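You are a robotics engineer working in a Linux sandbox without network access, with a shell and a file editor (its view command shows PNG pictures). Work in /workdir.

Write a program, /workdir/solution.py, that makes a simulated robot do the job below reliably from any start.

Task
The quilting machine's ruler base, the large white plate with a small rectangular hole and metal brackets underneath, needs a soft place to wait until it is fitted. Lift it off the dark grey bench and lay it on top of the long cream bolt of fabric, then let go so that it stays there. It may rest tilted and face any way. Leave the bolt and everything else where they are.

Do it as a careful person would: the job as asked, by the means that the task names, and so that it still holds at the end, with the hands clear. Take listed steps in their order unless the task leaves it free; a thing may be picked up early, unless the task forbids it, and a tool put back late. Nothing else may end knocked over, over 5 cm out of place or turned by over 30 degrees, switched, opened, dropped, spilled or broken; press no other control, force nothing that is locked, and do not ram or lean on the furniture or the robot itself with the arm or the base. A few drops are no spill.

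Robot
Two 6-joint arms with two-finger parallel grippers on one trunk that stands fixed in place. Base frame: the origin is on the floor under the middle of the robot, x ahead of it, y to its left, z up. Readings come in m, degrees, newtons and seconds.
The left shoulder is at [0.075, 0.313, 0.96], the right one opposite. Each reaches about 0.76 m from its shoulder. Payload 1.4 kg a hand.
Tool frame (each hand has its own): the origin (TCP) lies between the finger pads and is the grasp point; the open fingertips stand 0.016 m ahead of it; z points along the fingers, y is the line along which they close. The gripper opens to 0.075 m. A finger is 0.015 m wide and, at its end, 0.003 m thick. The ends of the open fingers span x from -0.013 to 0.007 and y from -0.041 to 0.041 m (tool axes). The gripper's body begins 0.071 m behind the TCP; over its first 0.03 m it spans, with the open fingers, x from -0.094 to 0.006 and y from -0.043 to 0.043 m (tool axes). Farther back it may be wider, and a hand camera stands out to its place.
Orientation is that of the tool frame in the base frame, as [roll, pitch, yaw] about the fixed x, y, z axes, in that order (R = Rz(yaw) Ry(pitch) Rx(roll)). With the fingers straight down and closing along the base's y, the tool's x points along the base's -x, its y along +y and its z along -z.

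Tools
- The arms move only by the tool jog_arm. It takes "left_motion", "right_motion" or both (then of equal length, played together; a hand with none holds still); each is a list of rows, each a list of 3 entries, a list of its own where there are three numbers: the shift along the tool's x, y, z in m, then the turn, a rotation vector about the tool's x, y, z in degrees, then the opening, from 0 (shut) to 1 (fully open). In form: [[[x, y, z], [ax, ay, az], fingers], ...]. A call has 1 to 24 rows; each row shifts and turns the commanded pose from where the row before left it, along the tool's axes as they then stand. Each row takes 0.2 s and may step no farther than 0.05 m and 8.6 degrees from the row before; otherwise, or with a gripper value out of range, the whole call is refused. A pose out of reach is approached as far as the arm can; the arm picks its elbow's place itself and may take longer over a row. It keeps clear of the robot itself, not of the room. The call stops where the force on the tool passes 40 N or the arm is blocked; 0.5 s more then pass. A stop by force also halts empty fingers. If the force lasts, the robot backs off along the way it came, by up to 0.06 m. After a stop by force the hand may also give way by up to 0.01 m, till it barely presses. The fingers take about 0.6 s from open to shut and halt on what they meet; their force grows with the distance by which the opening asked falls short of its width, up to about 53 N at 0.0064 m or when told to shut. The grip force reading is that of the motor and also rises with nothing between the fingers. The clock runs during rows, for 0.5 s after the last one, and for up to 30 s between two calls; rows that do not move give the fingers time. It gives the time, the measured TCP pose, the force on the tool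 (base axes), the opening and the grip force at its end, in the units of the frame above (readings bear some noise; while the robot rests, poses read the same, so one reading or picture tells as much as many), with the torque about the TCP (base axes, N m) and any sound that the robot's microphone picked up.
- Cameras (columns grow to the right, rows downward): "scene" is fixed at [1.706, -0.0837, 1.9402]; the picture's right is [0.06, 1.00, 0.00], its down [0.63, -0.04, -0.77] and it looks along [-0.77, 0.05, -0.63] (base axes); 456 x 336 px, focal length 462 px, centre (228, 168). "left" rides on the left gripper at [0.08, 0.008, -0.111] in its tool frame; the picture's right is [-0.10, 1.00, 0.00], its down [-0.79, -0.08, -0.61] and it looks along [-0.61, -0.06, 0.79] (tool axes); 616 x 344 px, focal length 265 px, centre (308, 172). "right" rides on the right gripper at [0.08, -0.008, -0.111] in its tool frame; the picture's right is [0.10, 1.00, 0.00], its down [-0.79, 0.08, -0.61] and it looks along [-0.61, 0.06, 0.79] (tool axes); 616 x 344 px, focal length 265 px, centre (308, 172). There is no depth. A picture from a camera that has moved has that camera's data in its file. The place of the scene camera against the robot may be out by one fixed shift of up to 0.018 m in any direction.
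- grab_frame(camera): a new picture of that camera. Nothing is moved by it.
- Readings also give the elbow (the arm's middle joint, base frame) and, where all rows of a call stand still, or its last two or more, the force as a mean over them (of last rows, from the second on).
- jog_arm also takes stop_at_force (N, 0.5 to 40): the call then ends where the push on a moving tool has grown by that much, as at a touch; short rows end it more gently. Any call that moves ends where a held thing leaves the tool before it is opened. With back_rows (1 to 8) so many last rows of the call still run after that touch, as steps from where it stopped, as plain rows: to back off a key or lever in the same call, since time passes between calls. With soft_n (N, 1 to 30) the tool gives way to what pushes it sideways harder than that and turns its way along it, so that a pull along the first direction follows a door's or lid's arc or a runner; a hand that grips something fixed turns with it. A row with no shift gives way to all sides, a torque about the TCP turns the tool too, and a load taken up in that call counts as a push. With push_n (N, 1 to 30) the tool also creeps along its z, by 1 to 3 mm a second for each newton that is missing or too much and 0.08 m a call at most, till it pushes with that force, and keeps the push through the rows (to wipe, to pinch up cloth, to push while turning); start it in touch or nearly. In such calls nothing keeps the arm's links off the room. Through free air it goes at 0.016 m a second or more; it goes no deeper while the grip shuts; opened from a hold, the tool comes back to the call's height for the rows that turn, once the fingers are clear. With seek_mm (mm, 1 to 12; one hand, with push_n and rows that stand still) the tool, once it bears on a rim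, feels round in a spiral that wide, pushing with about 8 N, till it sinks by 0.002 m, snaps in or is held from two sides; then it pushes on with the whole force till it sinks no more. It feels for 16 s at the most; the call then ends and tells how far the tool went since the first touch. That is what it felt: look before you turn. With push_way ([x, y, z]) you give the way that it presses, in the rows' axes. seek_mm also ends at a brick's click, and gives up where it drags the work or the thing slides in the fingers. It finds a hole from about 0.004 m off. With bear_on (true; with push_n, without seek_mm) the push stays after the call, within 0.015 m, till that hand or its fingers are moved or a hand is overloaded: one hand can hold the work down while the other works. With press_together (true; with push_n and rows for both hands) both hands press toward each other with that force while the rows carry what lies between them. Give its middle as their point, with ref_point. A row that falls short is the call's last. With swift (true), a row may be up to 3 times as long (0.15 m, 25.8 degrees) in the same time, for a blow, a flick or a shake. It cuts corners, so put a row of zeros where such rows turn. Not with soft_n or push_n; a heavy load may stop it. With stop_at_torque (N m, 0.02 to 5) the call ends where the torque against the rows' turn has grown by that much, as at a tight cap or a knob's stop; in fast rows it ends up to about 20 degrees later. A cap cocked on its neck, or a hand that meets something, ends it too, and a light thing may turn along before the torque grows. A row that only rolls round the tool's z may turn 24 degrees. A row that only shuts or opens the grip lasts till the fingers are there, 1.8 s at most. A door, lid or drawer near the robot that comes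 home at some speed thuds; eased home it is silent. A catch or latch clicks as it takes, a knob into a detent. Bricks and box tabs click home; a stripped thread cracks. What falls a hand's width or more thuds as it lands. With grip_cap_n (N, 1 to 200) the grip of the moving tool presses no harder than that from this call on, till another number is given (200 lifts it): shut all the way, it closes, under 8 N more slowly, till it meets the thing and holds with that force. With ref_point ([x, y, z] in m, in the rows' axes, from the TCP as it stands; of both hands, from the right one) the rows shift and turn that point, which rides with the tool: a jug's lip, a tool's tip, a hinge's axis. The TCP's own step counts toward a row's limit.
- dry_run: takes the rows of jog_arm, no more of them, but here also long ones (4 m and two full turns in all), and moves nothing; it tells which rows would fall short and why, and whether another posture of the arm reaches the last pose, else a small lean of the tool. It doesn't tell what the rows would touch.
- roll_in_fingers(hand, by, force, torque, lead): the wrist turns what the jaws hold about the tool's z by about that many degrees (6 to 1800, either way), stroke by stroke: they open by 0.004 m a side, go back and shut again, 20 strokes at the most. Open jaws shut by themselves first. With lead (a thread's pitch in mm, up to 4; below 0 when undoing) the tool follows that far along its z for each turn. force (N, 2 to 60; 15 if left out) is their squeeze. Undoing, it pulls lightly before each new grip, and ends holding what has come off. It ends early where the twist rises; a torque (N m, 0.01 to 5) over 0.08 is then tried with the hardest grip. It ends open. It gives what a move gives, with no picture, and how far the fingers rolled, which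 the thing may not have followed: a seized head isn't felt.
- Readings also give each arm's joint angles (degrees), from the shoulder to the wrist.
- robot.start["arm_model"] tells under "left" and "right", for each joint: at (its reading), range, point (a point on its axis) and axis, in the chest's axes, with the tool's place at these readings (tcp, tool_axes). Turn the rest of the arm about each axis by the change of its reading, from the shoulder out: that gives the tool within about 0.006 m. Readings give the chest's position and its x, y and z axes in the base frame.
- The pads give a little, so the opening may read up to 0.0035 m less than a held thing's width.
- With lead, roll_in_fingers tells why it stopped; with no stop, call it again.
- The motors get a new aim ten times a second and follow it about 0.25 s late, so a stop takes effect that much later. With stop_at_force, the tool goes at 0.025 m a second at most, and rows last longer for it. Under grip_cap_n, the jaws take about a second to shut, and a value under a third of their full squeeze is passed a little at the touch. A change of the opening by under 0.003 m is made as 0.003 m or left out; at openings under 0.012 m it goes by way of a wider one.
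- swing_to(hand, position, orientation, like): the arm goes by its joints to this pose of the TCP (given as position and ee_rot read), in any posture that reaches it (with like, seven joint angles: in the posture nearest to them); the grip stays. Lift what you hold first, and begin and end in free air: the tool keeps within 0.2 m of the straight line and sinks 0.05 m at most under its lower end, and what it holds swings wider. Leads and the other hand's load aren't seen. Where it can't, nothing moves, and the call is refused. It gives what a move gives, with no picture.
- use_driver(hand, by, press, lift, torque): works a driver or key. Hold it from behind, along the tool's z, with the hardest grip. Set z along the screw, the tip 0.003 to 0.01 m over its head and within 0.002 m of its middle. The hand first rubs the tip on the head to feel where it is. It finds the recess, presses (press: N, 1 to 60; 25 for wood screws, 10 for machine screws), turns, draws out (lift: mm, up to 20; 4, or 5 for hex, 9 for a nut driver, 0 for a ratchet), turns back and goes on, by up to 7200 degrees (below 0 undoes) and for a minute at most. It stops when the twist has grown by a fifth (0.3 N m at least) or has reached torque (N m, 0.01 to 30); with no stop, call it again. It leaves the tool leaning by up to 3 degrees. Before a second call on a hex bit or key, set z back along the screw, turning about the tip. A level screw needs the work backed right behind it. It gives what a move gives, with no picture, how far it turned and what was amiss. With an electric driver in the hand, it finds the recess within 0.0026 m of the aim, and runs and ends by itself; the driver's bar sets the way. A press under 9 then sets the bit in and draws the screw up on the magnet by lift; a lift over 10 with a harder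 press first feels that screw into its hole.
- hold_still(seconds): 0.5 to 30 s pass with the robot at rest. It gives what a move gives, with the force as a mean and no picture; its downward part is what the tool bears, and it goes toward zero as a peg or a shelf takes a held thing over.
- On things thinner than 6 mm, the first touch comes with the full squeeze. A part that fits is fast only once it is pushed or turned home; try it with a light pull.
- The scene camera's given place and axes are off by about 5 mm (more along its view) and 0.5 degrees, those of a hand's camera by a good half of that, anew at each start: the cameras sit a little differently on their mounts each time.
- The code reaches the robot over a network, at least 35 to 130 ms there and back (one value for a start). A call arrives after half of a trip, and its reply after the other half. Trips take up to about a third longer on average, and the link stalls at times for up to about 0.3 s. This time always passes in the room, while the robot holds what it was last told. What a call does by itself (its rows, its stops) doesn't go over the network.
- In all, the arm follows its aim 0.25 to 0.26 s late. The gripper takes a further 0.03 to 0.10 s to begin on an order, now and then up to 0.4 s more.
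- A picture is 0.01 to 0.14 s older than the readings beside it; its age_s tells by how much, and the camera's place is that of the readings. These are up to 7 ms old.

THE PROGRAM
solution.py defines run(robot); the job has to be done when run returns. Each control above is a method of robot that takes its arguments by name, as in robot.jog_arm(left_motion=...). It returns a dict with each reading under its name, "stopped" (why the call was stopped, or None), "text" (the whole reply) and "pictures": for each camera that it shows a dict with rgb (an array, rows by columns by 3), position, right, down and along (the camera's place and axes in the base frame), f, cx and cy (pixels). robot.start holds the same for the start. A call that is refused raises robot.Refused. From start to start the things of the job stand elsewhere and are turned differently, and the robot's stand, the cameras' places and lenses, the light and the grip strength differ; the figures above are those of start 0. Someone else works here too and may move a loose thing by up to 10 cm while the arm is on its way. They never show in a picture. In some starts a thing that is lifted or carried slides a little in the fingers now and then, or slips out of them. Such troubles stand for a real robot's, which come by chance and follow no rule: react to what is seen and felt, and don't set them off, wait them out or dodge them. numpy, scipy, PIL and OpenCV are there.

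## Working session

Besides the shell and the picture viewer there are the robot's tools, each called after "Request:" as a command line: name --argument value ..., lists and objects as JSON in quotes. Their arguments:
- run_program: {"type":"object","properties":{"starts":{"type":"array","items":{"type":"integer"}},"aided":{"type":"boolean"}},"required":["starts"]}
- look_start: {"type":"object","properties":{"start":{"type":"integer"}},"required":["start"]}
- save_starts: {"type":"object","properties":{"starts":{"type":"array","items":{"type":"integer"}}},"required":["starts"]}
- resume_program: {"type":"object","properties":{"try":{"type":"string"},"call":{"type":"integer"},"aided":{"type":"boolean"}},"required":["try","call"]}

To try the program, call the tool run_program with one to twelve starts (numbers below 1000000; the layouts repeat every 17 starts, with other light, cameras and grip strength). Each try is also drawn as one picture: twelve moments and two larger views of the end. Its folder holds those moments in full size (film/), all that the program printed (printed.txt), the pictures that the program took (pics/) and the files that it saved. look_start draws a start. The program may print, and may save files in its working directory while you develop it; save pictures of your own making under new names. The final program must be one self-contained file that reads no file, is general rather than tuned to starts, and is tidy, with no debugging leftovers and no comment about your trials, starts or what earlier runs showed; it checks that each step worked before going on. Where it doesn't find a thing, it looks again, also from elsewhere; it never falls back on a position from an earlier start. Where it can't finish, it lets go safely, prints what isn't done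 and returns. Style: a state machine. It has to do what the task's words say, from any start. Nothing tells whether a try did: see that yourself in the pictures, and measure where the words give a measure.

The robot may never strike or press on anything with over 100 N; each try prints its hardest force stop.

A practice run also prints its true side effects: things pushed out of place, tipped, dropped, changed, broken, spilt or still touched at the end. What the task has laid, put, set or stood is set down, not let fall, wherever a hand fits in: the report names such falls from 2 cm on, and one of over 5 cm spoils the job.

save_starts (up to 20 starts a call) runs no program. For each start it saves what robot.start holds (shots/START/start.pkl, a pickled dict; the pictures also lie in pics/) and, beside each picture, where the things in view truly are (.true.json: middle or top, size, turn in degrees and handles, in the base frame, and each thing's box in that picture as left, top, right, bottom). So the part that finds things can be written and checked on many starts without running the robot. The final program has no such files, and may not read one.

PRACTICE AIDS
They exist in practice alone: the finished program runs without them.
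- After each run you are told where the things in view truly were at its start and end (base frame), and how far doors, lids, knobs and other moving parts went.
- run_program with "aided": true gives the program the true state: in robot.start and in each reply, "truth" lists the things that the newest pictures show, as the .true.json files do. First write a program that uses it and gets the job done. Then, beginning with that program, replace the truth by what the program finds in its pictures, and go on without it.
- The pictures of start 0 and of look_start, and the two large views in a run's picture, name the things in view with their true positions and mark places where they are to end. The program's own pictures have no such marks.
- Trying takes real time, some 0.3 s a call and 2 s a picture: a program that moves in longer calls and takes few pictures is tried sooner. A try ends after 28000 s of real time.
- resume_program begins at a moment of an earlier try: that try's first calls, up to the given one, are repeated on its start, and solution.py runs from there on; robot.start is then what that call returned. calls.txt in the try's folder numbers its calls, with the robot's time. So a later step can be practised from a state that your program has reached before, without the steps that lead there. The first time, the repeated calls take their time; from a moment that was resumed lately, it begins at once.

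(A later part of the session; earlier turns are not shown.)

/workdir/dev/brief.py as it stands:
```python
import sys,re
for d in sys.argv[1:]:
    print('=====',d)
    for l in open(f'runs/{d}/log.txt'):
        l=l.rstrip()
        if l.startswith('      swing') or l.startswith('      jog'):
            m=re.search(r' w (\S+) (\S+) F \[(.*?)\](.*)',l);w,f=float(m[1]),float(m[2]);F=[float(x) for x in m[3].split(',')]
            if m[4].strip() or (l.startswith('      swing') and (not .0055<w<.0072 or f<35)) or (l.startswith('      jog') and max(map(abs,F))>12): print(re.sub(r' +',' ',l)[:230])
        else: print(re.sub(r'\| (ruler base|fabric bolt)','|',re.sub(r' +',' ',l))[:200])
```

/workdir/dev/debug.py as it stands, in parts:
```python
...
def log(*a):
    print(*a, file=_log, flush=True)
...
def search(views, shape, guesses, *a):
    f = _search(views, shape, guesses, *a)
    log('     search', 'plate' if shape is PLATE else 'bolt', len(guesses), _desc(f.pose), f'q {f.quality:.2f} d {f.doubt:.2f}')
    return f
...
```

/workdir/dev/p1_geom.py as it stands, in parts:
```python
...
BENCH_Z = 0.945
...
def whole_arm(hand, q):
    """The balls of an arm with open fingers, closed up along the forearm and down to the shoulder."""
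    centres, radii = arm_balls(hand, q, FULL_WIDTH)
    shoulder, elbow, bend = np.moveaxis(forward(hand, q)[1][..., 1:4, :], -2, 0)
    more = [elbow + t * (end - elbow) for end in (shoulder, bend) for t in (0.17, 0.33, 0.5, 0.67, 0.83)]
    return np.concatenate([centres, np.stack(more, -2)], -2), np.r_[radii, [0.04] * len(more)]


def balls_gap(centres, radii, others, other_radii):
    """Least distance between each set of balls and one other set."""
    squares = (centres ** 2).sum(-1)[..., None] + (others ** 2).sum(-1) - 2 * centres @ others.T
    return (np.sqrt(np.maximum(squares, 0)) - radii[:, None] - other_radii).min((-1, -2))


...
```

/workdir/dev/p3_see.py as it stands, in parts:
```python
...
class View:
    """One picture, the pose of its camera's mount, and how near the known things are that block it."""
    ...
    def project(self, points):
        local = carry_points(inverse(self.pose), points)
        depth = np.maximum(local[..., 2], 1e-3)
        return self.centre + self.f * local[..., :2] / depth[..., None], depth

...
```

```bash
cd /workdir && python3 dev/brief.py 017_start16 | tail -70 | cut -c1-230; python3 dev/brief.py 017_start15 | cut -c1-200
```

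```text
 v16 look 2 | [ 0.591 -0.226 1.057] yaw 25.4 tilt 25.9 q 1.45 d 0.03 | [ 0.621 -0.218 0.945] yaw -43.1 tilt 0.1 q 0.39 d 0.33
finish t=94.1 cpu=14.0
 jog_a l t 96.4 q [ 72. 28.8 75.8 20.3 156.1 95.3] off [ -8.9 -58.7 -4.4 57.6 -34.7 -189.1] e [ 0.108 -0.382 -0.233] w 0.0598 0.1 F [1.0, -1.1, -2.8] left hand out of reach, approached as far as the arm can: row 1 (row 1: the arm 
 TROUBLE the left arm was stopped on its way
recover t=96.4 cpu=14.3
survey t=96.4 cpu=14.3
 truth | [0.59, -0.195, 1.016] yaw 26.0 tilt 26 | [0.628, -0.203, 0.966] yaw 137.0 tilt 0
 search bolt 33540 [ 0.621 -0.218 0.945] yaw -43.0 tilt 0.1 q 0.40 d 0.32
 v17 look 2 | [ 0.591 -0.226 1.057] yaw 25.4 tilt 25.9 q 1.44 d 0.03 | [ 0.621 -0.218 0.945] yaw -43.1 tilt 0.1 q 0.39 d 0.33
finish t=96.4 cpu=15.4
 jog_a l t 98.7 q [ 72. 28.8 75.8 20.4 156.1 95.3] off [ -9. -58.7 -4.4 57.5 -34.7 -189.1] e [ 0.108 -0.382 -0.233] w 0.0598 0.0 F [0.9, -1.7, -1.9] left hand out of reach, approached as far as the arm can: row 1 (row 1: the arm w
 TROUBLE the left arm was stopped on its way
recover t=98.7 cpu=15.7
survey t=98.7 cpu=15.7
 truth | [0.59, -0.195, 1.016] yaw 26.0 tilt 26 | [0.628, -0.203, 0.966] yaw 137.0 tilt 0
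 search bolt 33540 [ 0.62 -0.219 0.945] yaw -42.6 tilt 0.1 q 0.38 d 0.34
 v18 look 2 | [ 0.591 -0.226 1.057] yaw 25.4 tilt 25.9 q 1.45 d 0.03 | [ 0.621 -0.218 0.945] yaw -43.0 tilt 0.1 q 0.37 d 0.36
finish t=98.7 cpu=16.9
 jog_a l t 101.1 q [ 72. 28.7 75.8 20.4 156.1 95.3] off [ -9. -58.7 -4.4 57.5 -34.8 -189.2] e [ 0.108 -0.382 -0.233] w 0.0598 0.1 F [0.9, -0.7, -1.9] left hand out of reach, approached as far as the arm can: row 1 (row 1: the arm 
 TROUBLE the left arm was stopped on its way
recover t=101.1 cpu=17.3
survey t=101.1 cpu=17.3
 truth | [0.59, -0.195, 1.016] yaw 26.0 tilt 26 | [0.628, -0.203, 0.966] yaw 137.0 tilt 0
 search bolt 33540 [ 0.62 -0.219 0.945] yaw -42.6 tilt 0.1 q 0.40 d 0.33
 v19 look 2 | [ 0.591 -0.226 1.057] yaw 25.4 tilt 25.9 q 1.45 d 0.03 | [ 0.621 -0.218 0.945] yaw -43.0 tilt 0.1 q 0.37 d 0.36
finish t=101.1 cpu=18.3
 jog_a l t 103.4 q [ 72. 28.7 75.8 20.4 156.1 95.3] off [ -9. -58.7 -4.4 57.5 -34.8 -189.1] e [ 0.108 -0.382 -0.233] w 0.0598 0.0 F [0.1, -1.2, -2.8] left hand out of reach, approached as far as the arm can: row 1 (row 1: the arm 
 TROUBLE the left arm was stopped on its way
recover t=103.4 cpu=18.7
survey t=103.4 cpu=18.7
 truth | [0.59, -0.195, 1.016] yaw 26.0 tilt 26 | [0.628, -0.203, 0.966] yaw 137.0 tilt 0
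 search bolt 33540 [ 0.621 -0.218 0.945] yaw -43.0 tilt 0.1 q 0.40 d 0.33
 v20 look 2 | [ 0.591 -0.226 1.057] yaw 25.4 tilt 25.9 q 1.45 d 0.03 | [ 0.621 -0.218 0.945] yaw -43.0 tilt 0.1 q 0.39 d 0.33
finish t=103.4 cpu=19.8
 jog_a l t 105.8 q [ 72. 28.7 75.8 20.4 156.1 95.3] off [ -9. -58.6 -4.4 57.5 -34.8 -189.1] e [ 0.108 -0.382 -0.232] w 0.0598 0.0 F [1.1, -1.7, -1.1] left hand out of reach, approached as far as the arm can: row 1 (row 1: the arm 
 TROUBLE the left arm was stopped on its way
recover t=105.8 cpu=20.2
survey t=105.8 cpu=20.2
 truth | [0.59, -0.195, 1.016] yaw 26.0 tilt 26 | [0.628, -0.203, 0.966] yaw 137.0 tilt 0
 search bolt 33540 [ 0.621 -0.218 0.945] yaw -43.1 tilt 0.1 q 0.40 d 0.33
 v21 look 2 | [ 0.591 -0.226 1.057] yaw 25.4 tilt 25.9 q 1.45 d 0.03 | [ 0.621 -0.218 0.945] yaw -43.1 tilt 0.1 q 0.39 d 0.33
finish t=105.8 cpu=21.3
 jog_a l t 108.1 q [ 72. 28.7 75.8 20.4 156.1 95.3] off [ -9. -58.6 -4.4 57.5 -34.8 -189.1] e [ 0.108 -0.382 -0.232] w 0.0598 0.1 F [0.9, -1.9, -3.0] left hand out of reach, approached as far as the arm can: row 1 (row 1: the arm 
 TROUBLE the left arm was stopped on its way
recover t=108.1 cpu=21.6
survey t=108.1 cpu=21.6
 truth | [0.59, -0.195, 1.016] yaw 26.0 tilt 26 | [0.628, -0.203, 0.966] yaw 137.0 tilt 0
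 search bolt 33540 [ 0.62 -0.219 0.945] yaw -42.7 tilt 0.1 q 0.40 d 0.33
 v22 look 2 | [ 0.591 -0.226 1.057] yaw 25.4 tilt 26.0 q 1.45 d 0.03 | [ 0.621 -0.218 0.945] yaw -43.0 tilt 0.1 q 0.39 d 0.33
finish t=108.1 cpu=22.8
 jog_a l t 110.5 q [ 72. 28.7 75.8 20.4 156.1 95.3] off [ -9. -58.6 -4.4 57.5 -34.8 -189.1] e [ 0.108 -0.382 -0.232] w 0.0598 0.1 F [0.5, -1.8, -1.5] left hand out of reach, approached as far as the arm can: row 1 (row 1: the arm 
 TROUBLE the left arm was stopped on its way
recover t=110.5 cpu=23.1
survey t=110.5 cpu=23.1
 truth | [0.59, -0.195, 1.016] yaw 26.0 tilt 26 | [0.628, -0.203, 0.966] yaw 137.0 tilt 0
 search bolt 33540 [ 0.621 -0.218 0.945] yaw -43.1 tilt 0.1 q 0.40 d 0.32
 v23 look 2 | [ 0.591 -0.226 1.057] yaw 25.4 tilt 26.0 q 1.45 d 0.03 | [ 0.621 -0.218 0.945] yaw -43.1 tilt 0.1 q 0.39 d 0.33
finish t=110.5 cpu=24.2
 jog_a l t 112.8 q [ 72. 28.7 75.8 20.5 156.1 95.3] off [ -9. -58.6 -4.4 57.4 -34.8 -189.1] e [ 0.108 -0.382 -0.232] w 0.0598 0.0 F [1.1, -1.6, -1.7] left hand out of reach, approached as far as the arm can: row 1 (row 1: the arm 
 TROUBLE the left arm was stopped on its way
recover t=112.8 cpu=24.6
survey t=112.8 cpu=24.6
 truth | [0.59, -0.195, 1.016] yaw 26.0 tilt 26 | [0.628, -0.203, 0.966] yaw 137.0 tilt 0
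 search bolt 33540 [ 0.62 -0.219 0.945] yaw -42.7 tilt 0.1 q 0.40 d 0.32
 v24 look 2 | [ 0.591 -0.226 1.057] yaw 25.4 tilt 25.9 q 1.44 d 0.03 | [ 0.621 -0.218 0.945] yaw -43.1 tilt 0.1 q 0.37 d 0.36
finish t=112.8 cpu=25.7
 jog_a l t 115.1 q [ 72. 28.7 75.8 20.5 156.1 95.3] off [ -9. -58.7 -4.4 57.4 -34.8 -189.1] e [ 0.108 -0.381 -0.232] w 0.0598 0.1 F [0.9, -0.7, -2.4] left hand out of reach, approached as far as the arm can: row 1 (row 1: the arm 
 TROUBLE the left arm was stopped on its way
recover t=115.1 cpu=26.0
give_up t=115.1 cpu=26.0
===== 017_start15
survey t=0.0 cpu=0.6
 truth | [0.528, 0.263, 0.974] yaw 3.0 tilt 25 | [0.621, -0.195, 0.967] yaw 82.0 tilt 0
 search plate 33540 [0.522 0.248 1.012] yaw 3.5 tilt 25.2 q 1.00 d 0.05
 search bolt 33540 [ 0.617 -0.189 0.945] yaw 82.9 tilt 0.0 q 0.90 d 0.05
 v1 look 1 | [0.523 0.249 1.012] yaw 3.5 tilt 25.2 q 1.00 d 0.05 | [ 0.618 -0.189 0.945] yaw 82.9 tilt 0.1 q 0.90 d 0.05
prepare t=0.0 cpu=1.6
 plan left bolt=True cost 0.65 grip [-0.136 0.09 -0.004] hd -35.0 droop 0.0 roll -0.0 along 0.00 skew 0 goal [ 0.618 -0.189 1.057] yaw -7.1 tilt 25.2
approach t=9.0 cpu=2.1
 truth | [0.528, 0.263, 0.974] yaw 3.0 tilt 25 | [0.621, -0.195, 0.967] yaw 82.0 tilt 0
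 v2 align q 0.87 [-0. -0. 0.002] [0.6 0. 3.6]
 v3 look 2 | [0.523 0.249 1.013] yaw 3.4 tilt 25.2 q 1.44 d 0.06 | [ 0.618 -0.19 0.945] yaw 82.9 tilt 0.0 q 0.97 d 0.17
 v4 align q 0.40 [-0.006 0.008 -0.004] [-1.1 0.8 0.5]
take t=14.6 cpu=3.0
 truth | [0.528, 0.263, 0.974] yaw 3.0 tilt 25 | [0.621, -0.195, 0.967] yaw 82.0 tilt 0
 search bolt 33540 [ 0.618 -0.19 0.945] yaw 82.9 tilt 0.0 q 1.00 d 0.15
 v5 look 2 | [0.523 0.249 1.013] yaw 3.4 tilt 25.2 q 1.45 d 0.06 | [ 0.618 -0.189 0.945] yaw 82.9 tilt 0.1 q 0.99 d 0.16
 truth | [0.528, 0.263, 0.974] yaw 3.0 tilt 25 | [0.621, -0.195, 0.967] yaw 82.0 tilt 0
 search bolt 33540 [ 0.618 -0.189 0.945] yaw 82.9 tilt 0.0 q 1.02 d 0.15
 v6 look 2 | [0.523 0.249 1.013] yaw 3.4 tilt 25.2 q 1.34 d 0.09 | [ 0.618 -0.189 0.945] yaw 82.9 tilt 0.1 q 1.02 d 0.15
lift t=25.0 cpu=5.2
carry t=31.6 cpu=5.3
 truth | [0.52, 0.256, 1.041] yaw -1.0 tilt 28 | [0.621, -0.195, 0.967] yaw 82.0 tilt 0
 v7 look 2 | [0.517 0.24 1.078] yaw 0.1 tilt 28.0 q 1.28 d 0.09 | [ 0.619 -0.189 0.945] yaw 82.9 tilt 0.1 q 1.12 d 0.12
 plan left bolt=True cost 0.04 grip [-0.133 0.086 -0.001] hd -29.5 droop 4.1 roll -2.0 along 0.00 skew 0 goal [ 0.619 -0.189 1.057] yaw -7.1 tilt 25.2
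carry t=41.8 cpu=5.5
 truth | [0.588, 0.142, 1.048] yaw -3.0 tilt 26 | [0.621, -0.195, 0.967] yaw 82.0 tilt 0
 search bolt 33540 [ 0.619 -0.191 0.945] yaw 82.8 tilt 0.0 q 0.80 d 0.20
 v8 look 2 | [0.584 0.129 1.085] yaw -2.1 tilt 26.0 q 1.28 d 0.09 | [ 0.62 -0.191 0.945] yaw 82.8 tilt 0.1 q 0.80 d 0.20
 plan left bolt=True cost 0.06 grip [-0.134 0.086 0.001] hd -29.2 droop 4.8 roll -1.7 along 0.00 skew 0 goal [ 0.62 -0.191 1.057] yaw -7.2 tilt 25.2
carry t=49.8 cpu=6.7
 truth | [0.62, -0.015, 1.048] yaw -9.0 tilt 27 | [0.621, -0.195, 0.967] yaw 82.0 tilt 0
 v9 look 2 | [ 0.617 -0.028 1.084] yaw -8.5 tilt 26.7 q 1.27 d 0.10 | [ 0.62 -0.192 0.945] yaw 82.8 tilt 0.1 q 0.56 d 0.13
 plan left bolt=True cost 0.03 grip [-0.136 0.09 0.003] hd -24.2 droop 5.4 roll -0.7 along 0.00 skew 0 goal [ 0.62 -0.192 1.057] yaw -7.2 tilt 25.2
carry t=56.7 cpu=6.9
 truth | [0.625, -0.181, 1.056] yaw -9.0 tilt 26 | [0.621, -0.195, 0.967] yaw 82.0 tilt 0
 search bolt 33540 [ 0.624 -0.192 0.945] yaw 81.5 tilt 0.0 q 0.34 d 0.19
 v10 look 2 | [ 0.62 -0.196 1.094] yaw -7.7 tilt 25.4 q 1.12 d 0.12 | [ 0.624 -0.192 0.945] yaw 81.8 tilt 0.0 q 0.32 d 0.22
 plan left bolt=True cost 0.21 grip [-0.135 0.095 0.003] hd -23.8 droop 5.3 roll 0.0 along 0.00 skew 0 goal [ 0.624 -0.192 1.057] yaw -8.2 tilt 25.2
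set_down t=56.7 cpu=8.0
 truth | [0.626, -0.184, 1.02] yaw -11.0 tilt 25 | [0.621, -0.195, 0.967] yaw 82.0 tilt 0
 search bolt 33540 [ 0.622 -0.193 0.945] yaw 82.1 tilt 0.0 q 0.23 d 0.33
 truth | [0.626, -0.184, 1.02] yaw -11.0 tilt 25 | [0.621, -0.195, 0.967] yaw 82.0 tilt 0
 search plate 10500 [ 0.622 -0.188 1.047] yaw -11.1 tilt 26.8 q 0.89 d 0.12
 search bolt 33540 [ 0.613 -0.191 0.945] yaw -95.8 tilt 0.0 q 0.24 d 0.20
 v11 align q 0.78 [ 0. 0. -0.001] [ 3.8 2.1 -1.9]
 v12 look 2 | [ 0.618 -0.194 1.058] yaw -10.4 tilt 26.8 q 1.23 d 0.10 | [ 0.62 -0.19 0.945] yaw 82.3 tilt 0.1 q 0.25 d 0.40
 truth | [0.626, -0.184, 1.02] yaw -11.0 tilt 25 | [0.621, -0.195, 0.967] yaw 82.0 tilt 0
 search plate 10500 [ 0.622 -0.188 1.047] yaw -11.1 tilt 26.8 q 0.85 d 0.13
 search bolt 33540 [ 0.621 -0.19 0.945] yaw 81.9 tilt 0.0 q 0.25 d 0.21
 v13 align q 0.71 [ 0. 0.001 -0. ] [-1.8 0.2 2. ]
 search bolt 33540 [ 0.954 -0.14 0.945] yaw 0.4 tilt 0.0 q 0.28 d 0.52
 truth | [0.625, -0.184, 1.02] yaw -11.0 tilt 25 | [0.621, -0.195, 0.967] yaw 82.0 tilt 0
 search plate 10500 [ 0.623 -0.187 1.046] yaw -11.3 tilt 26.8 q 0.88 d 0.11
 search bolt 33540 [ 0.613 -0.191 0.945] yaw -95.9 tilt 0.0 q 0.25 d 0.17
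 v14 align q 0.77 [-0. -0. 0.] [-1.9 1.7 3.5]
 search bolt 33540 [ 0.62 -0.19 0.945] yaw 82.5 tilt 0.0 q 0.27 d 0.34
 TROUBLE the plate or the bolt isn't to be seen
recover t=86.5 cpu=14.7
let_go t=98.2 cpu=14.8
survey t=103.6 cpu=14.8
 truth | [0.626, -0.184, 1.017] yaw -12.0 tilt 25 | [0.621, -0.195, 0.966] yaw 82.0 tilt 0
 search bolt 33540 [ 0.617 -0.19 0.945] yaw 82.8 tilt 0.0 q 0.25 d 0.17
 v15 align q 0.81 [-0.001 0. 0. ] [-1.9 0.1 1.9]
 search bolt 33540 [ 0.62 -0.19 0.945] yaw -97.7 tilt 0.0 q 0.31 d 0.29
 v16 look 2 | [ 0.619 -0.195 1.054] yaw -10.6 tilt 25.8 q 1.29 d 0.10 | [ 0.623 -0.19 0.945] yaw -98.6 tilt 0.0 q 0.32 d 0.27
finish t=103.6 cpu=16.6
survey t=114.4 cpu=17.0
 truth | [0.626, -0.184, 1.017] yaw -12.0 tilt 25 | [0.621, -0.195, 0.966] yaw 82.0 tilt 0
 search bolt 33540 [ 0.622 -0.191 0.945] yaw 81.8 tilt 0.0 q 0.33 d 0.25
 v17 align q 0.46 [-0.001 0.001 0.001] [ 1.3 -1.8 -1.8]
 v18 look 3 | [ 0.619 -0.195 1.055] yaw -10.7 tilt 25.6 q 1.44 d 0.23 | [ 0.622 -0.19 0.945] yaw 82.0 tilt 0.0 q 0.65 d 0.24
finish t=114.4 cpu=18.4
```

View /workdir/runs/017_start16/film.png

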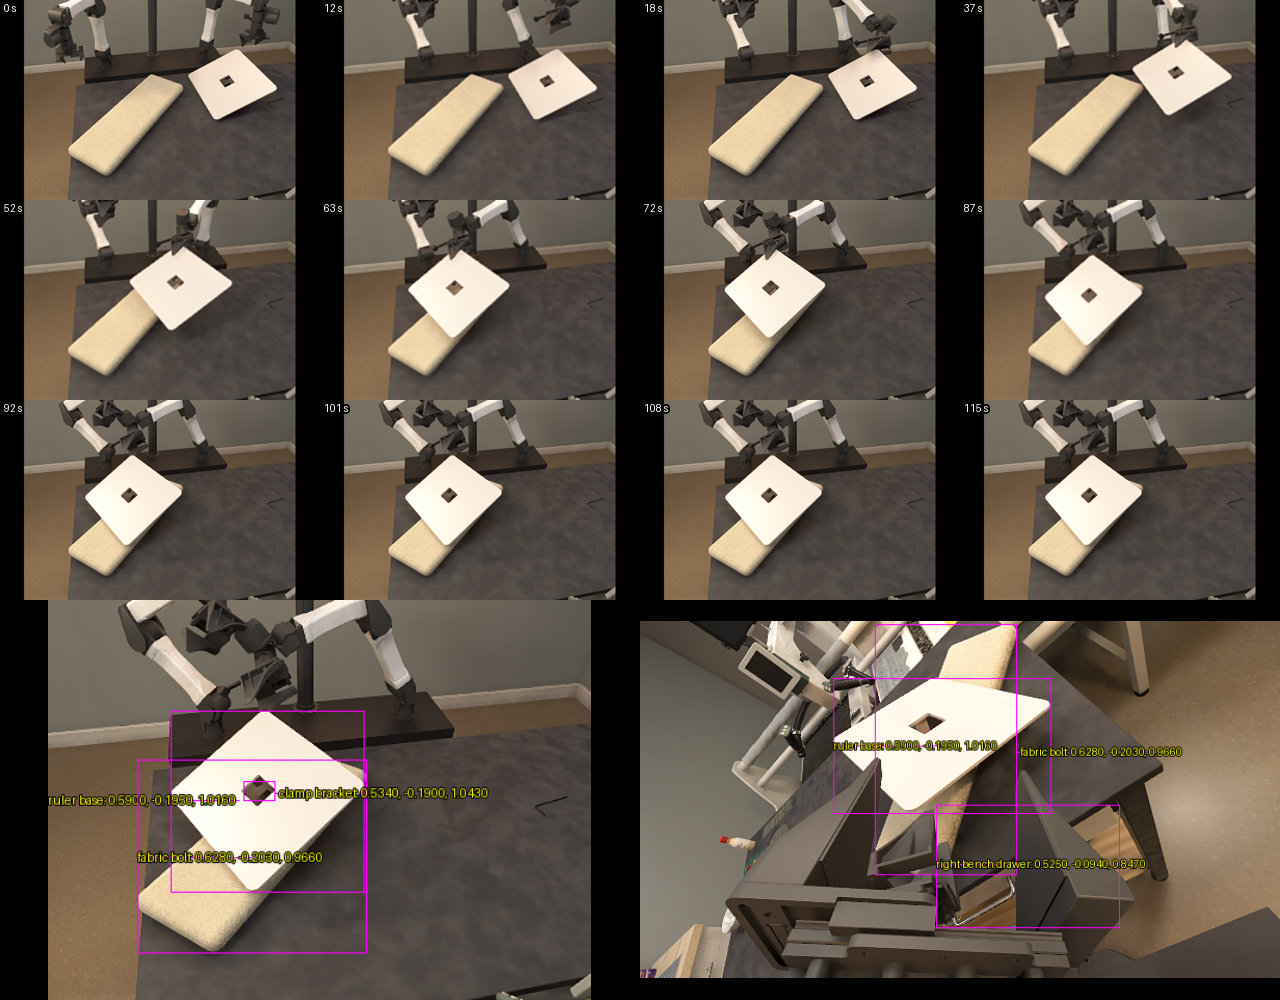

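```bash
cd /workdir && grep -n "out of reach" runs/017_start16/log.txt | head -2 | cut -c1-1500; python3 dev/brief.py 017_start16 | head -64 | cut -c1-200; grep -n -B3 -A3 "let_go" runs/017_start16/log.txt | cut -c1-250; ls runs/017_start16
```

```text
125:      jog_a l t 89.3 q [ 72.1  28.8  75.9  20.2 156.1  95.3] off [  -9.   -58.8   -4.5   57.7  -34.7 -189.1] e [ 0.107 -0.383 -0.233] w 0.0598 0.1 F [1.2, -0.8, -3.6]  left hand out of reach, approached as far as the arm can: row 1 (row 1: the arm would meet the other arm; short by 0.004 m and 0.0 degrees)
133:      jog_a l t 91.6 q [ 72.   28.8  75.9  20.3 156.1  95.3] off [  -8.9  -58.8   -4.4   57.5  -34.7 -189.1] e [ 0.108 -0.382 -0.233] w 0.0598 0.2 F [0.7, -1.0, -3.0]  left hand out of reach, approached as far as the arm can: row 1 (row 1: the arm would meet the other arm; short by 0.037 m and 2.0 degrees)
===== 017_start16
survey t=0.0 cpu=0.6
 truth | [0.528, 0.263, 0.974] yaw 3.0 tilt 25 | [0.628, -0.203, 0.967] yaw 138.0 tilt 0
 search plate 33540 [0.52 0.231 1.013] yaw 2.5 tilt 25.2 q 1.00 d 0.05
 search bolt 33540 [ 0.615 -0.218 0.945] yaw -42.5 tilt 0.1 q 1.00 d 0.05
 v1 look 1 | [0.522 0.23 1.012] yaw 2.5 tilt 25.2 q 1.00 d 0.05 | [ 0.617 -0.218 0.945] yaw -42.6 tilt 0.1 q 1.00 d 0.05
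prepare t=0.0 cpu=1.7
 plan left bolt=True cost 0.86 grip [-0.136 0.09 -0.004] hd -35.0 droop 0.0 roll -0.0 along -0.02 skew 20 goal [ 0.591 -0.217 1.057] yaw 27.4 tilt 25.2
approach t=6.2 cpu=2.1
 truth | [0.528, 0.263, 0.974] yaw 3.0 tilt 25 | [0.628, -0.203, 0.967] yaw 138.0 tilt 0
 v2 align q 0.64 [-0.002 -0.002 0. ] [-5.8 2.3 2.3]
 v3 look 2 | [0.522 0.231 1.012] yaw 2.3 tilt 25.2 q 1.33 d 0.04 | [ 0.618 -0.218 0.945] yaw -42.8 tilt 0.2 q 1.21 d 0.09
 v4 align q 0.48 [-0.006 -0.002 -0.001] [ 2.6 -2.5 -1.9]
take t=11.7 cpu=2.9
 truth | [0.528, 0.263, 0.974] yaw 3.0 tilt 25 | [0.628, -0.203, 0.967] yaw 138.0 tilt 0
 v5 look 2 | [0.522 0.231 1.012] yaw 2.3 tilt 25.1 q 1.32 d 0.04 | [ 0.618 -0.218 0.945] yaw -42.8 tilt 0.3 q 1.22 d 0.08
 truth | [0.528, 0.263, 0.974] yaw 3.0 tilt 25 | [0.628, -0.203, 0.967] yaw 138.0 tilt 0
 v6 look 2 | [0.522 0.231 1.012] yaw 2.3 tilt 25.2 q 1.30 d 0.07 | [ 0.618 -0.218 0.945] yaw -42.8 tilt 0.3 q 1.23 d 0.07
lift t=19.8 cpu=3.2
carry t=26.2 cpu=3.2
 truth | [0.524, 0.262, 1.046] yaw 4.0 tilt 27 | [0.628, -0.203, 0.967] yaw 138.0 tilt 0
 v7 look 2 | [0.522 0.23 1.083] yaw 3.6 tilt 26.5 q 1.11 d 0.09 | [ 0.619 -0.218 0.945] yaw -42.8 tilt 0.2 q 1.24 d 0.06
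 plan left bolt=True cost 0.25 grip [-0.131 0.091 -0.013] hd -34.3 droop 2.1 roll 2.3 along -0.02 skew 20 goal [ 0.593 -0.216 1.057] yaw 27.2 tilt 25.2
carry t=41.0 cpu=3.5
 truth | [0.579, 0.137, 1.05] yaw 11.0 tilt 24 | [0.628, -0.203, 0.967] yaw 138.0 tilt 0
 v8 look 2 | [0.577 0.107 1.087] yaw 10.9 tilt 24.6 q 1.18 d 0.08 | [ 0.619 -0.218 0.945] yaw -42.8 tilt 0.2 q 1.05 d 0.11
 plan left bolt=True cost 0.18 grip [-0.127 0.092 -0.017] hd -33.7 droop 1.9 roll 1.6 along -0.02 skew 20 goal [ 0.593 -0.217 1.057] yaw 27.2 tilt 25.2
carry t=52.5 cpu=3.7
 truth | [0.606, -0.018, 1.065] yaw 19.0 tilt 23 | [0.628, -0.203, 0.967] yaw 138.0 tilt 0
 v9 look 2 | [ 0.606 -0.049 1.104] yaw 18.8 tilt 23.0 q 1.32 d 0.07 | [ 0.62 -0.218 0.945] yaw -43.0 tilt 0.2 q 0.77 d 0.09
 plan left bolt=True cost 0.21 grip [-0.123 0.094 -0.02 ] hd -32.9 droop 1.3 roll 0.8 along -0.02 skew 20 goal [ 0.594 -0.217 1.057] yaw 27.0 tilt 25.2
carry t=65.7 cpu=4.0
 truth | [0.586, -0.187, 1.049] yaw 27.0 tilt 24 | [0.628, -0.203, 0.967] yaw 138.0 tilt 0
 search bolt 33540 [ 0.619 -0.227 0.945] yaw -41.7 tilt 0.0 q 0.29 d 0.44
 truth | [0.586, -0.188, 1.049] yaw 27.0 tilt 24 | [0.628, -0.203, 0.967] yaw 138.0 tilt 0
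 search bolt 33540 [ 0.62 -0.224 0.945] yaw -41.9 tilt 0.0 q 0.29 d 0.34
 v10 align q 0.89 [ 0. -0. -0.] [-0.2 -0. -2. ]
 search bolt 33540 [ 0.621 -0.22 0.945] yaw -42.6 tilt 0.0 q 0.32 d 0.43
 v11 look 2 | [ 0.587 -0.217 1.091] yaw 26.9 tilt 24.3 q 1.37 d 0.05 | [ 0.621 -0.221 0.945] yaw -42.5 tilt 0.0 q 0.33 d 0.41
 plan left bolt=True cost 0.34 grip [-0.118 0.092 -0.016] hd -32.6 droop 1.5 roll -0.3 along -0.02 skew 20 goal [ 0.596 -0.22 1.057] yaw 27.5 tilt 25.2
set_down t=71.8 cpu=7.3
 truth | [0.59, -0.195, 1.02] yaw 26.0 tilt 25 | [0.628, -0.203, 0.967] yaw 137.0 tilt 0
 search bolt 33540 [ 0.621 -0.222 0.945] yaw -42.2 tilt 0.0 q 0.36 d 0.34
 v12 look 2 | [ 0.589 -0.227 1.061] yaw 25.4 tilt 25.6 q 1.35 d 0.06 | [ 0.622 -0.221 0.945] yaw -42.5 tilt 0.0 q 0.34 d 0.37
let_go t=80.6 cpu=8.5
survey t=87.1 cpu=8.6
 truth | [0.59, -0.195, 1.016] yaw 26.0 tilt 26 | [0.628, -0.203, 0.966] yaw 137.0 tilt 0
 search bolt 33540 [ 0.621 -0.218 0.945] yaw -43.0 tilt 0.1 q 0.40 d 0.33
 v13 look 2 | [ 0.591 -0.226 1.058] yaw 25.4 tilt 25.9 q 1.45 d 0.03 | [ 0.622 -0.218 0.945] yaw -43.1 tilt 0.1 q 0.39 d 0.33
finish t=87.1 cpu=9.6
 jog_a l t 89.3 q [ 72.1 28.8 75.9 20.2 156.1 95.3] off [ -9. -58.8 -4.5 57.7 -34.7 -189.1] e [ 0.107 -0.383 -0.233] w 0.0598 0.1 F [1.2, -0.8, -3.6] left hand out of reach, approached as far as the a
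 TROUBLE the left arm was stopped on its way
recover t=89.3 cpu=9.9
survey t=89.3 cpu=9.9
 truth | [0.59, -0.195, 1.016] yaw 26.0 tilt 26 | [0.628, -0.203, 0.966] yaw 137.0 tilt 0
 search bolt 33540 [ 0.621 -0.22 0.945] yaw -42.6 tilt 0.1 q 0.40 d 0.32
 v14 look 2 | [ 0.591 -0.226 1.058] yaw 25.4 tilt 25.9 q 1.45 d 0.03 | [ 0.622 -0.219 0.945] yaw -43.0 tilt 0.1 q 0.38 d 0.35
finish t=89.3 cpu=10.9
 jog_a l t 91.6 q [ 72. 28.8 75.9 20.3 156.1 95.3] off [ -8.9 -58.8 -4.4 57.5 -34.7 -189.1] e [ 0.108 -0.382 -0.233] w 0.0598 0.2 F [0.7, -1.0, -3.0] left hand out of reach, approached as far as the a
 TROUBLE the left arm was stopped on its way
recover t=91.6 cpu=11.3
survey t=91.6 cpu=11.3
 truth | [0.59, -0.195, 1.016] yaw 26.0 tilt 26 | [0.628, -0.203, 0.966] yaw 137.0 tilt 0
 search bolt 33540 [ 0.62 -0.219 0.945] yaw -42.6 tilt 0.1 q 0.40 d 0.32
114-     truth | ruler base [0.59, -0.195, 1.02] yaw 26.0 tilt 25 | fabric bolt [0.628, -0.203, 0.967] yaw 137.0 tilt 0
115-     search bolt 33540 [ 0.621 -0.222  0.945] yaw -42.2 tilt 0.0 q 0.36 d 0.34
116-   v12 look 2 | [ 0.589 -0.227  1.061] yaw 25.4 tilt 25.6 q 1.35 d 0.06 | [ 0.622 -0.221  0.945] yaw -42.5 tilt 0.0 q 0.34 d 0.37
117:let_go t=80.6 cpu=8.5
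118-      jog_a l t 84.3 q [ 63.1  37.7  67.9   7.8 147.2  85.5] off [-0.1  0.  -0.   0.   0.   0.4] e [-0.001 -0.    -0.   ] w 0.0598 0.0 F [0.2, -0.5, -0.2]  
119-      jog_a l t 87.1 q [ 72.2  29.2  76.   18.8 156.1  96.4] off [ 1.3 -1.2  0.3 -0.3  0.4  0. ] e [ 0.012  0.003 -0.011] w 0.0598 0.0 F [2.8, -2.5, -0.8]  
120-survey t=87.1 cpu=8.6
calls.txt
film
film.png
log.txt
pics
printed.txt
solution.py
v01_look.jpg
v02_align.jpg
v03_look.jpg
v04_align.jpg
v05_look.jpg
v06_look.jpg
v07_look.jpg
v08_look.jpg
v09_look.jpg
v10_align.jpg
v11_look.jpg
v12_look.jpg
v13_look.jpg
v14_look.jpg
v15_look.jpg
v16_look.jpg
v17_look.jpg
v18_look.jpg
v19_look.jpg
v20_look.jpg
v21_look.jpg
v22_look.jpg
v23_look.jpg
v24_look.jpgException ignored on flushing sys.stdout:
BrokenPipeError: [Errno 32] Broken pipe
```

View /workdir/runs/017_start15/v12_look.jpg

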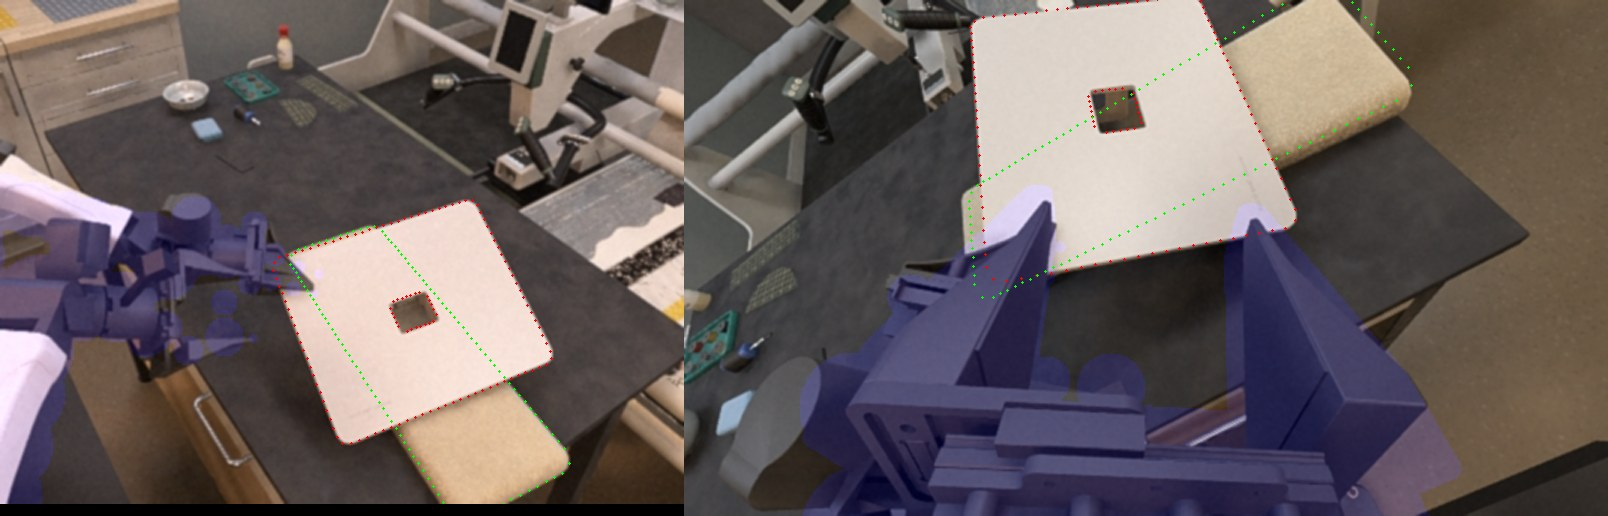

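View /workdir/runs/017_start16/v16_look.jpg

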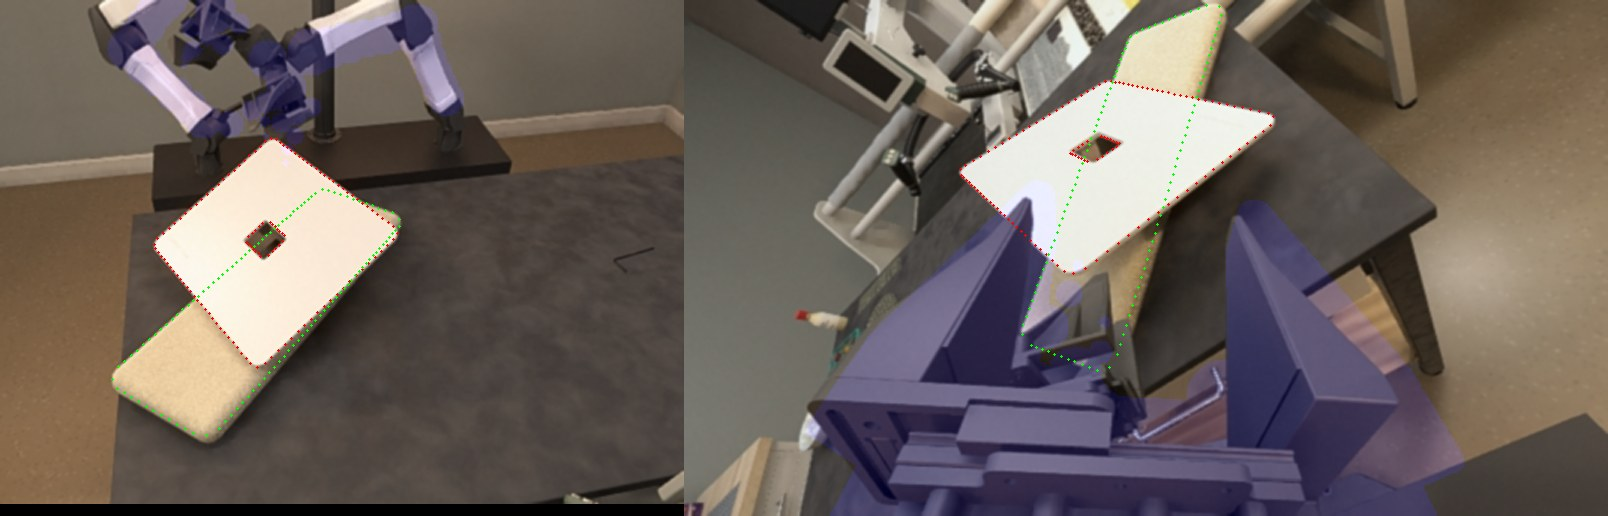

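```bash
cd /workdir && grep "jog_a r" runs/017_start16/log.txt | cut -c1-120; python3 dev/brief.py 016_start7 | grep -v "search\|align" | cut -c1-200; cat dev/tplan.py | head -40
cat > /tmp/g.py <<'E'
import sys; sys.path.insert(0,'/workdir/dev')
exec(open('/workdir/dev/p1_geom.py').read())
import re
L=[l for l in open('/workdir/runs/017_start16/log.txt') if 'jog_a r' in l][-1]
qr=np.array(re.search(r'q \[(.*?)\]',L)[1].split(),float)
for ql in ([63.1,37.7,67.9,7.8,147.2,85.5],[72.1,28.8,75.9,20.2,156.1,95.3]):
    a=whole_arm('left',np.array(ql)); b=whole_arm('right',qr)
    D=np.linalg.norm(a[0][:,None]-b[0],axis=-1)-a[1][:,None]-b[1]
    print(balls_gap(*a,*b), np.unravel_index(D.argmin(),D.shape))
E
python3 /tmp/g.py
```

```text
      jog_a r t 6.2 q [ 14.9 -43.6  91.6  72.6  91.6 -90. ] off [ 2.1  0.2 -0.7  0.7  2.4  0.8] e [ 0.002  0.001 -0.002]
      jog_a r t 71.8 q [ 60.2 -47.  104.8  74.3 148.7 -90.2] off [ 0.2 -0.3  0.5 -1.   0.4 -0.8] e [-0.    -0.001 -0.001
===== 016_start7
survey t=0.0 cpu=0.6
 truth | [0.578, 0.213, 0.974] yaw 3.0 tilt 25 | [0.798, -0.216, 0.967] yaw 22.0 tilt 0
 v1 look 1 | [0.557 0.195 1.013] yaw 2.5 tilt 25.2 q 1.00 d 0.05 | [ 0.778 -0.216 0.945] yaw 22.5 tilt 0.0 q 0.75 d 0.21
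prepare t=0.0 cpu=1.6
 plan left bolt=True cost 3.92 grip [-0.14 0.047 -0.004] hd -15.0 droop 0.0 roll -0.0 along -0.08 skew -40 goal [ 0.716 -0.275 1.057] yaw -27.5 tilt 25.2
approach t=6.8 cpu=1.9
 truth | [0.578, 0.213, 0.974] yaw 3.0 tilt 25 | [0.798, -0.216, 0.967] yaw 22.0 tilt 0
 v3 look 2 | [0.562 0.195 1.013] yaw 2.7 tilt 25.2 q 1.38 d 0.04 | [ 0.782 -0.215 0.945] yaw 22.8 tilt 0.0 q 1.04 d 0.17
take t=15.8 cpu=3.1
 truth | [0.578, 0.213, 0.974] yaw 3.0 tilt 25 | [0.798, -0.216, 0.967] yaw 22.0 tilt 0
 v5 look 2 | [0.563 0.195 1.013] yaw 2.7 tilt 25.2 q 1.39 d 0.03 | [ 0.782 -0.215 0.945] yaw 22.8 tilt 0.0 q 1.05 d 0.16
 truth | [0.578, 0.213, 0.974] yaw 3.0 tilt 25 | [0.798, -0.216, 0.967] yaw 22.0 tilt 0
 v6 look 2 | [0.562 0.195 1.013] yaw 2.7 tilt 25.1 q 1.39 d 0.03 | [ 0.782 -0.215 0.945] yaw 22.8 tilt 0.0 q 1.05 d 0.16
lift t=26.8 cpu=5.3
carry t=36.0 cpu=5.3
 truth | [0.571, 0.214, 1.031] yaw 5.0 tilt 27 | [0.798, -0.216, 0.967] yaw 22.0 tilt 0
 v7 look 2 | [0.561 0.196 1.069] yaw 4.9 tilt 27.2 q 1.37 d 0.05 | [ 0.783 -0.215 0.945] yaw 22.8 tilt 0.0 q 1.06 d 0.16
 plan left bolt=False cost 2.50 grip [-0.133 0.049 -0.003] hd -15.6 droop 2.5 roll -1.0 along -0.01 skew 83 goal [0.66 0.04 1.012] yaw 30.0 tilt 25.2
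carry t=43.6 cpu=10.2
 truth | [0.575, 0.213, 1.056] yaw 4.0 tilt 25 | [0.798, -0.216, 0.967] yaw 22.0 tilt 0
 v8 look 2 | [0.561 0.195 1.095] yaw 4.9 tilt 25.4 q 1.36 d 0.05 | [ 0.782 -0.215 0.945] yaw 22.7 tilt 0.0 q 1.05 d 0.16
 plan left bolt=False cost 1.54 grip [-0.133 0.05 -0.005] hd -15.4 droop 2.6 roll -1.0 along -0.01 skew 83 goal [0.66 0.04 1.012] yaw 30.0 tilt 25.2
carry t=69.2 cpu=15.3
 truth | [0.67, 0.063, 1.055] yaw 29.0 tilt 26 | [0.798, -0.216, 0.967] yaw 22.0 tilt 0
 v9 look 2 | [0.664 0.046 1.094] yaw 29.5 tilt 25.7 q 1.34 d 0.07 | [ 0.782 -0.216 0.945] yaw 22.7 tilt 0.0 q 1.04 d 0.18
 plan left bolt=True cost 3.76 grip [-0.139 0.046 -0.003] hd -15.1 droop 2.0 roll -0.0 along -0.08 skew -45 goal [ 0.721 -0.278 1.057] yaw -22.3 tilt 25.2
carry t=78.9 cpu=16.4
 truth | [0.719, -0.095, 1.051] yaw 3.0 tilt 25 | [0.798, -0.216, 0.967] yaw 22.0 tilt 0
 v10 look 2 | [ 0.707 -0.113 1.091] yaw 3.9 tilt 25.6 q 1.32 d 0.09 | [ 0.782 -0.216 0.945] yaw 22.7 tilt 0.0 q 0.52 d 0.36
 plan left bolt=True cost 2.84 grip [-0.135 0.056 -0.004] hd -14.6 droop 2.6 roll 0.6 along -0.08 skew -45 goal [ 0.721 -0.278 1.057] yaw -22.3 tilt 25.2
carry t=94.7 cpu=17.5
 truth | [0.739, -0.267, 1.045] yaw -23.0 tilt 25 | [0.798, -0.216, 0.967] yaw 22.0 tilt 0
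 v11 look 2 | [ 0.72 -0.283 1.085] yaw -22.2 tilt 25.3 q 1.10 d 0.12 | [ 0.78 -0.217 0.945] yaw 22.4 tilt 0.0 q 0.40 d 0.39
 plan None
 TROUBLE the plate can't be brought to its goal in this grip
recover t=94.7 cpu=22.3
let_go t=109.7 cpu=22.3
survey t=114.9 cpu=22.4
 truth | [0.743, -0.27, 1.017] yaw -24.0 tilt 25 | [0.798, -0.216, 0.966] yaw 22.0 tilt 0
 v12 look 2 | [ 0.723 -0.287 1.057] yaw -23.3 tilt 25.1 q 1.20 d 0.08 | [ 0.783 -0.217 0.945] yaw 22.5 tilt 0.0 q 0.40 d 0.32
finish t=114.9 cpu=23.4
survey t=125.3 cpu=23.7
 truth | [0.743, -0.27, 1.017] yaw -24.0 tilt 25 | [0.798, -0.216, 0.966] yaw 22.0 tilt 0
 v14 look 3 | [ 0.723 -0.286 1.056] yaw -23.5 tilt 25.1 q 1.46 d 0.17 | [ 0.785 -0.215 0.945] yaw 22.6 tilt 0.0 q 0.69 d 0.23
finish t=125.3 cpu=24.9
import json,time,sys
exec(open('dev/p1_geom.py').read()+open('dev/p2_plan.py').read())
np.set_printoptions(precision=3,suppress=True,linewidth=200)
def layout(s):
    t=json.load(open(f'shots/{s}/pics/000_scene.true.json'))['things']
    p=next(x for x in t if x['name']=='ruler base');b=next(x for x in t if x['name']=='fabric bolt')
    P=resting(*p['centre'][:2],p['yaw'],BENCH_Z);P[:2,3]+=.0425*P[:2,2]
    return P,pose(turn(2,b['yaw']),[*b['centre'][:2],BENCH_Z])
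def desc(p,B):
    if p is None: return 'None'
    g=p.grip;l=inverse(B)@p.goal;sk=wrap(2*(90-heading(l)))/2
    return f"{p.hand} cost {p.cost:.2f} grip {g[:2,3]} hd {np.degrees(np.arctan2(g[1,2],g[0,2])):.0f} up {g[2,1]:.0f} along {l[0,3]:.2f} skew {sk:.0f} yaw {heading(p.goal):.0f} q {joints_for(p.hand,p.goal@g).round(0)}"
if __name__=='__main__':
    print(len(GRIPS),len(bolt_goals(np.eye(4))[0]))
    q=np.array([-1.9,-17.7,110.2,22.5,59.4,60.4]);g=pose(np.stack([[-.574,-.819,0],[0,0,-1],[.819,-.574,0]],1),[-.122,.098,-.004])
    print(sag('left',q,g),joints_for('left',forward('left',q)[0]),joints_for('right',forward('right',q)[0]))
    print(sag('left',np.array([-32.5,-14.5,104,27.2,30.7,45.1]),g),sag('left',np.array([-15.1,-11.5,83.3,21.3,90.7,66.4]),g))
    for s in range(17):
        P,B=layout(s);t=time.time()
        for h in HANDS: print(s,len(usable_grips(h,P,B)[0]),desc(plan_direct(P,B,[h]),B))
    print(time.time()-t)
0.09763733628025402 (np.int64(16), np.int64(6))
0.030685888844812412 (np.int64(16), np.int64(6))
```

```bash
cd /workdir && cat > /tmp/bf.py <<'E'
import json,pickle,sys
src=''.join(open(f'/workdir/dev/{n}.py').read() for n in ('p1_geom','p2_plan','p3_see'))
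exec(src)
from PIL import Image
ims=[]
for s in range(17):
    t=json.load(open(f'shots/{s}/pics/000_scene.true.json'))['things']
    print(s,[(x['name'],x.get('centre')) for x in t if x['name'] not in('clamp bracket','knurled clamp knob')])
for s in (0,7,10,15,16,13):
    st=pickle.load(open(f'shots/{s}/start.pkl','rb'))
    v=View(st['pictures']['scene']); im=cv2.resize(v.rgb.astype(np.uint8),None,fx=1.4,fy=1.4)
    for x,c in((.395,(255,0,0)),(.445,(0,255,0))):
        uv,_=v.project(np.array([[x,y,BENCH_Z] for y in np.arange(-.6,.8,.02)]))
        for p in uv: cv2.circle(im,[int(a*1.4) for a in p],1,c,-1)
    ims.append(im)
Image.fromarray(np.vstack([np.hstack(ims[:3]),np.hstack(ims[3:])])).save('/tmp/bf.png')
E
python3 /tmp/bf.py
```

```text
0 [('ruler base', [0.528, 0.263, 0.974]), ('fabric bolt', [0.647, -0.126, 0.967]), ('left bench drawer', [0.525, 0.474, 0.847]), ('hex key', [0.65, 0.45, 0.947]), ('terry wiping pad', [0.65, 0.59, 0.956])]
1 [('ruler base', [0.528, 0.263, 0.974]), ('fabric bolt', [0.586, -0.223, 0.967]), ('left bench drawer', [0.525, 0.474, 0.847]), ('terry wiping pad', [0.65, 0.59, 0.956])]
2 [('ruler base', [0.528, 0.263, 0.974]), ('fabric bolt', [0.622, -0.188, 0.967]), ('left bench drawer', [0.525, 0.474, 0.847]), ('hex key', [0.65, 0.45, 0.947])]
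3 [('ruler base', [0.528, 0.263, 0.974]), ('fabric bolt', [0.709, -0.194, 0.967]), ('left bench drawer', [0.525, 0.474, 0.847]), ('terry wiping pad', [0.65, 0.59, 0.956])]
4 [('ruler base', [0.531, 0.27, 0.974]), ('fabric bolt', [0.592, -0.216, 0.967]), ('left bench drawer', [0.525, 0.474, 0.847]), ('hex key', [0.65, 0.45, 0.947])]
5 [('ruler base', [0.578, 0.263, 0.974]), ('fabric bolt', [0.767, -0.182, 0.967]), ('left bench drawer', [0.575, 0.474, 0.847])]
6 [('ruler base', [0.578, 0.263, 0.974]), ('fabric bolt', [0.688, -0.178, 0.967]), ('left bench drawer', [0.575, 0.474, 0.847])]
7 [('ruler base', [0.578, 0.213, 0.974]), ('fabric bolt', [0.798, -0.216, 0.967]), ('left bench drawer', [0.575, 0.424, 0.847]), ('hex key', [0.7, 0.4, 0.947])]
8 [('ruler base', [0.528, 0.263, 0.974]), ('fabric bolt', [0.694, -0.083, 0.967]), ('left bench drawer', [0.525, 0.474, 0.847]), ('hex key', [0.65, 0.45, 0.947]), ('terry wiping pad', [0.65, 0.59, 0.956])]
9 [('ruler base', [0.528, 0.263, 0.974]), ('fabric bolt', [0.693, -0.229, 0.967]), ('left bench drawer', [0.525, 0.474, 0.847]), ('hex key', [0.65, 0.45, 0.947])]
10 [('ruler base', [0.578, 0.269, 0.974]), ('fabric bolt', [0.757, -0.098, 0.967]), ('left bench drawer', [0.575, 0.474, 0.847])]
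11 [('ruler base', [0.578, 0.313, 0.974]), ('fabric bolt', [0.708, -0.162, 0.967]), ('left bench drawer', [0.575, 0.524, 0.847]), ('hex key', [0.7, 0.5, 0.947])]
12 [('ruler base', [0.528, 0.218, 0.974]), ('fabric bolt', [0.65, -0.173, 0.967]), ('left bench drawer', [0.525, 0.424, 0.847]), ('hex key', [0.65, 0.4, 0.947]), ('terry wiping pad', [0.65, 0.54, 0.956])]
13 [('ruler base', [0.577, 0.267, 0.974]), ('fabric bolt', [0.717, -0.168, 0.967]), ('left bench drawer', [0.575, 0.474, 0.847]), ('hex key', [0.7, 0.45, 0.947])]
14 [('ruler base', [0.578, 0.213, 0.974]), ('fabric bolt', [0.723, -0.237, 0.967]), ('left bench drawer', [0.575, 0.424, 0.847]), ('hex key', [0.7, 0.4, 0.947])]
15 [('ruler base', [0.528, 0.263, 0.974]), ('fabric bolt', [0.621, -0.195, 0.967]), ('left bench drawer', [0.525, 0.474, 0.847]), ('terry wiping pad', [0.65, 0.59, 0.956])]
16 [('ruler base', [0.528, 0.263, 0.974]), ('fabric bolt', [0.628, -0.203, 0.967]), ('left bench drawer', [0.525, 0.474, 0.847]), ('hex key', [0.65, 0.45, 0.947])]
```

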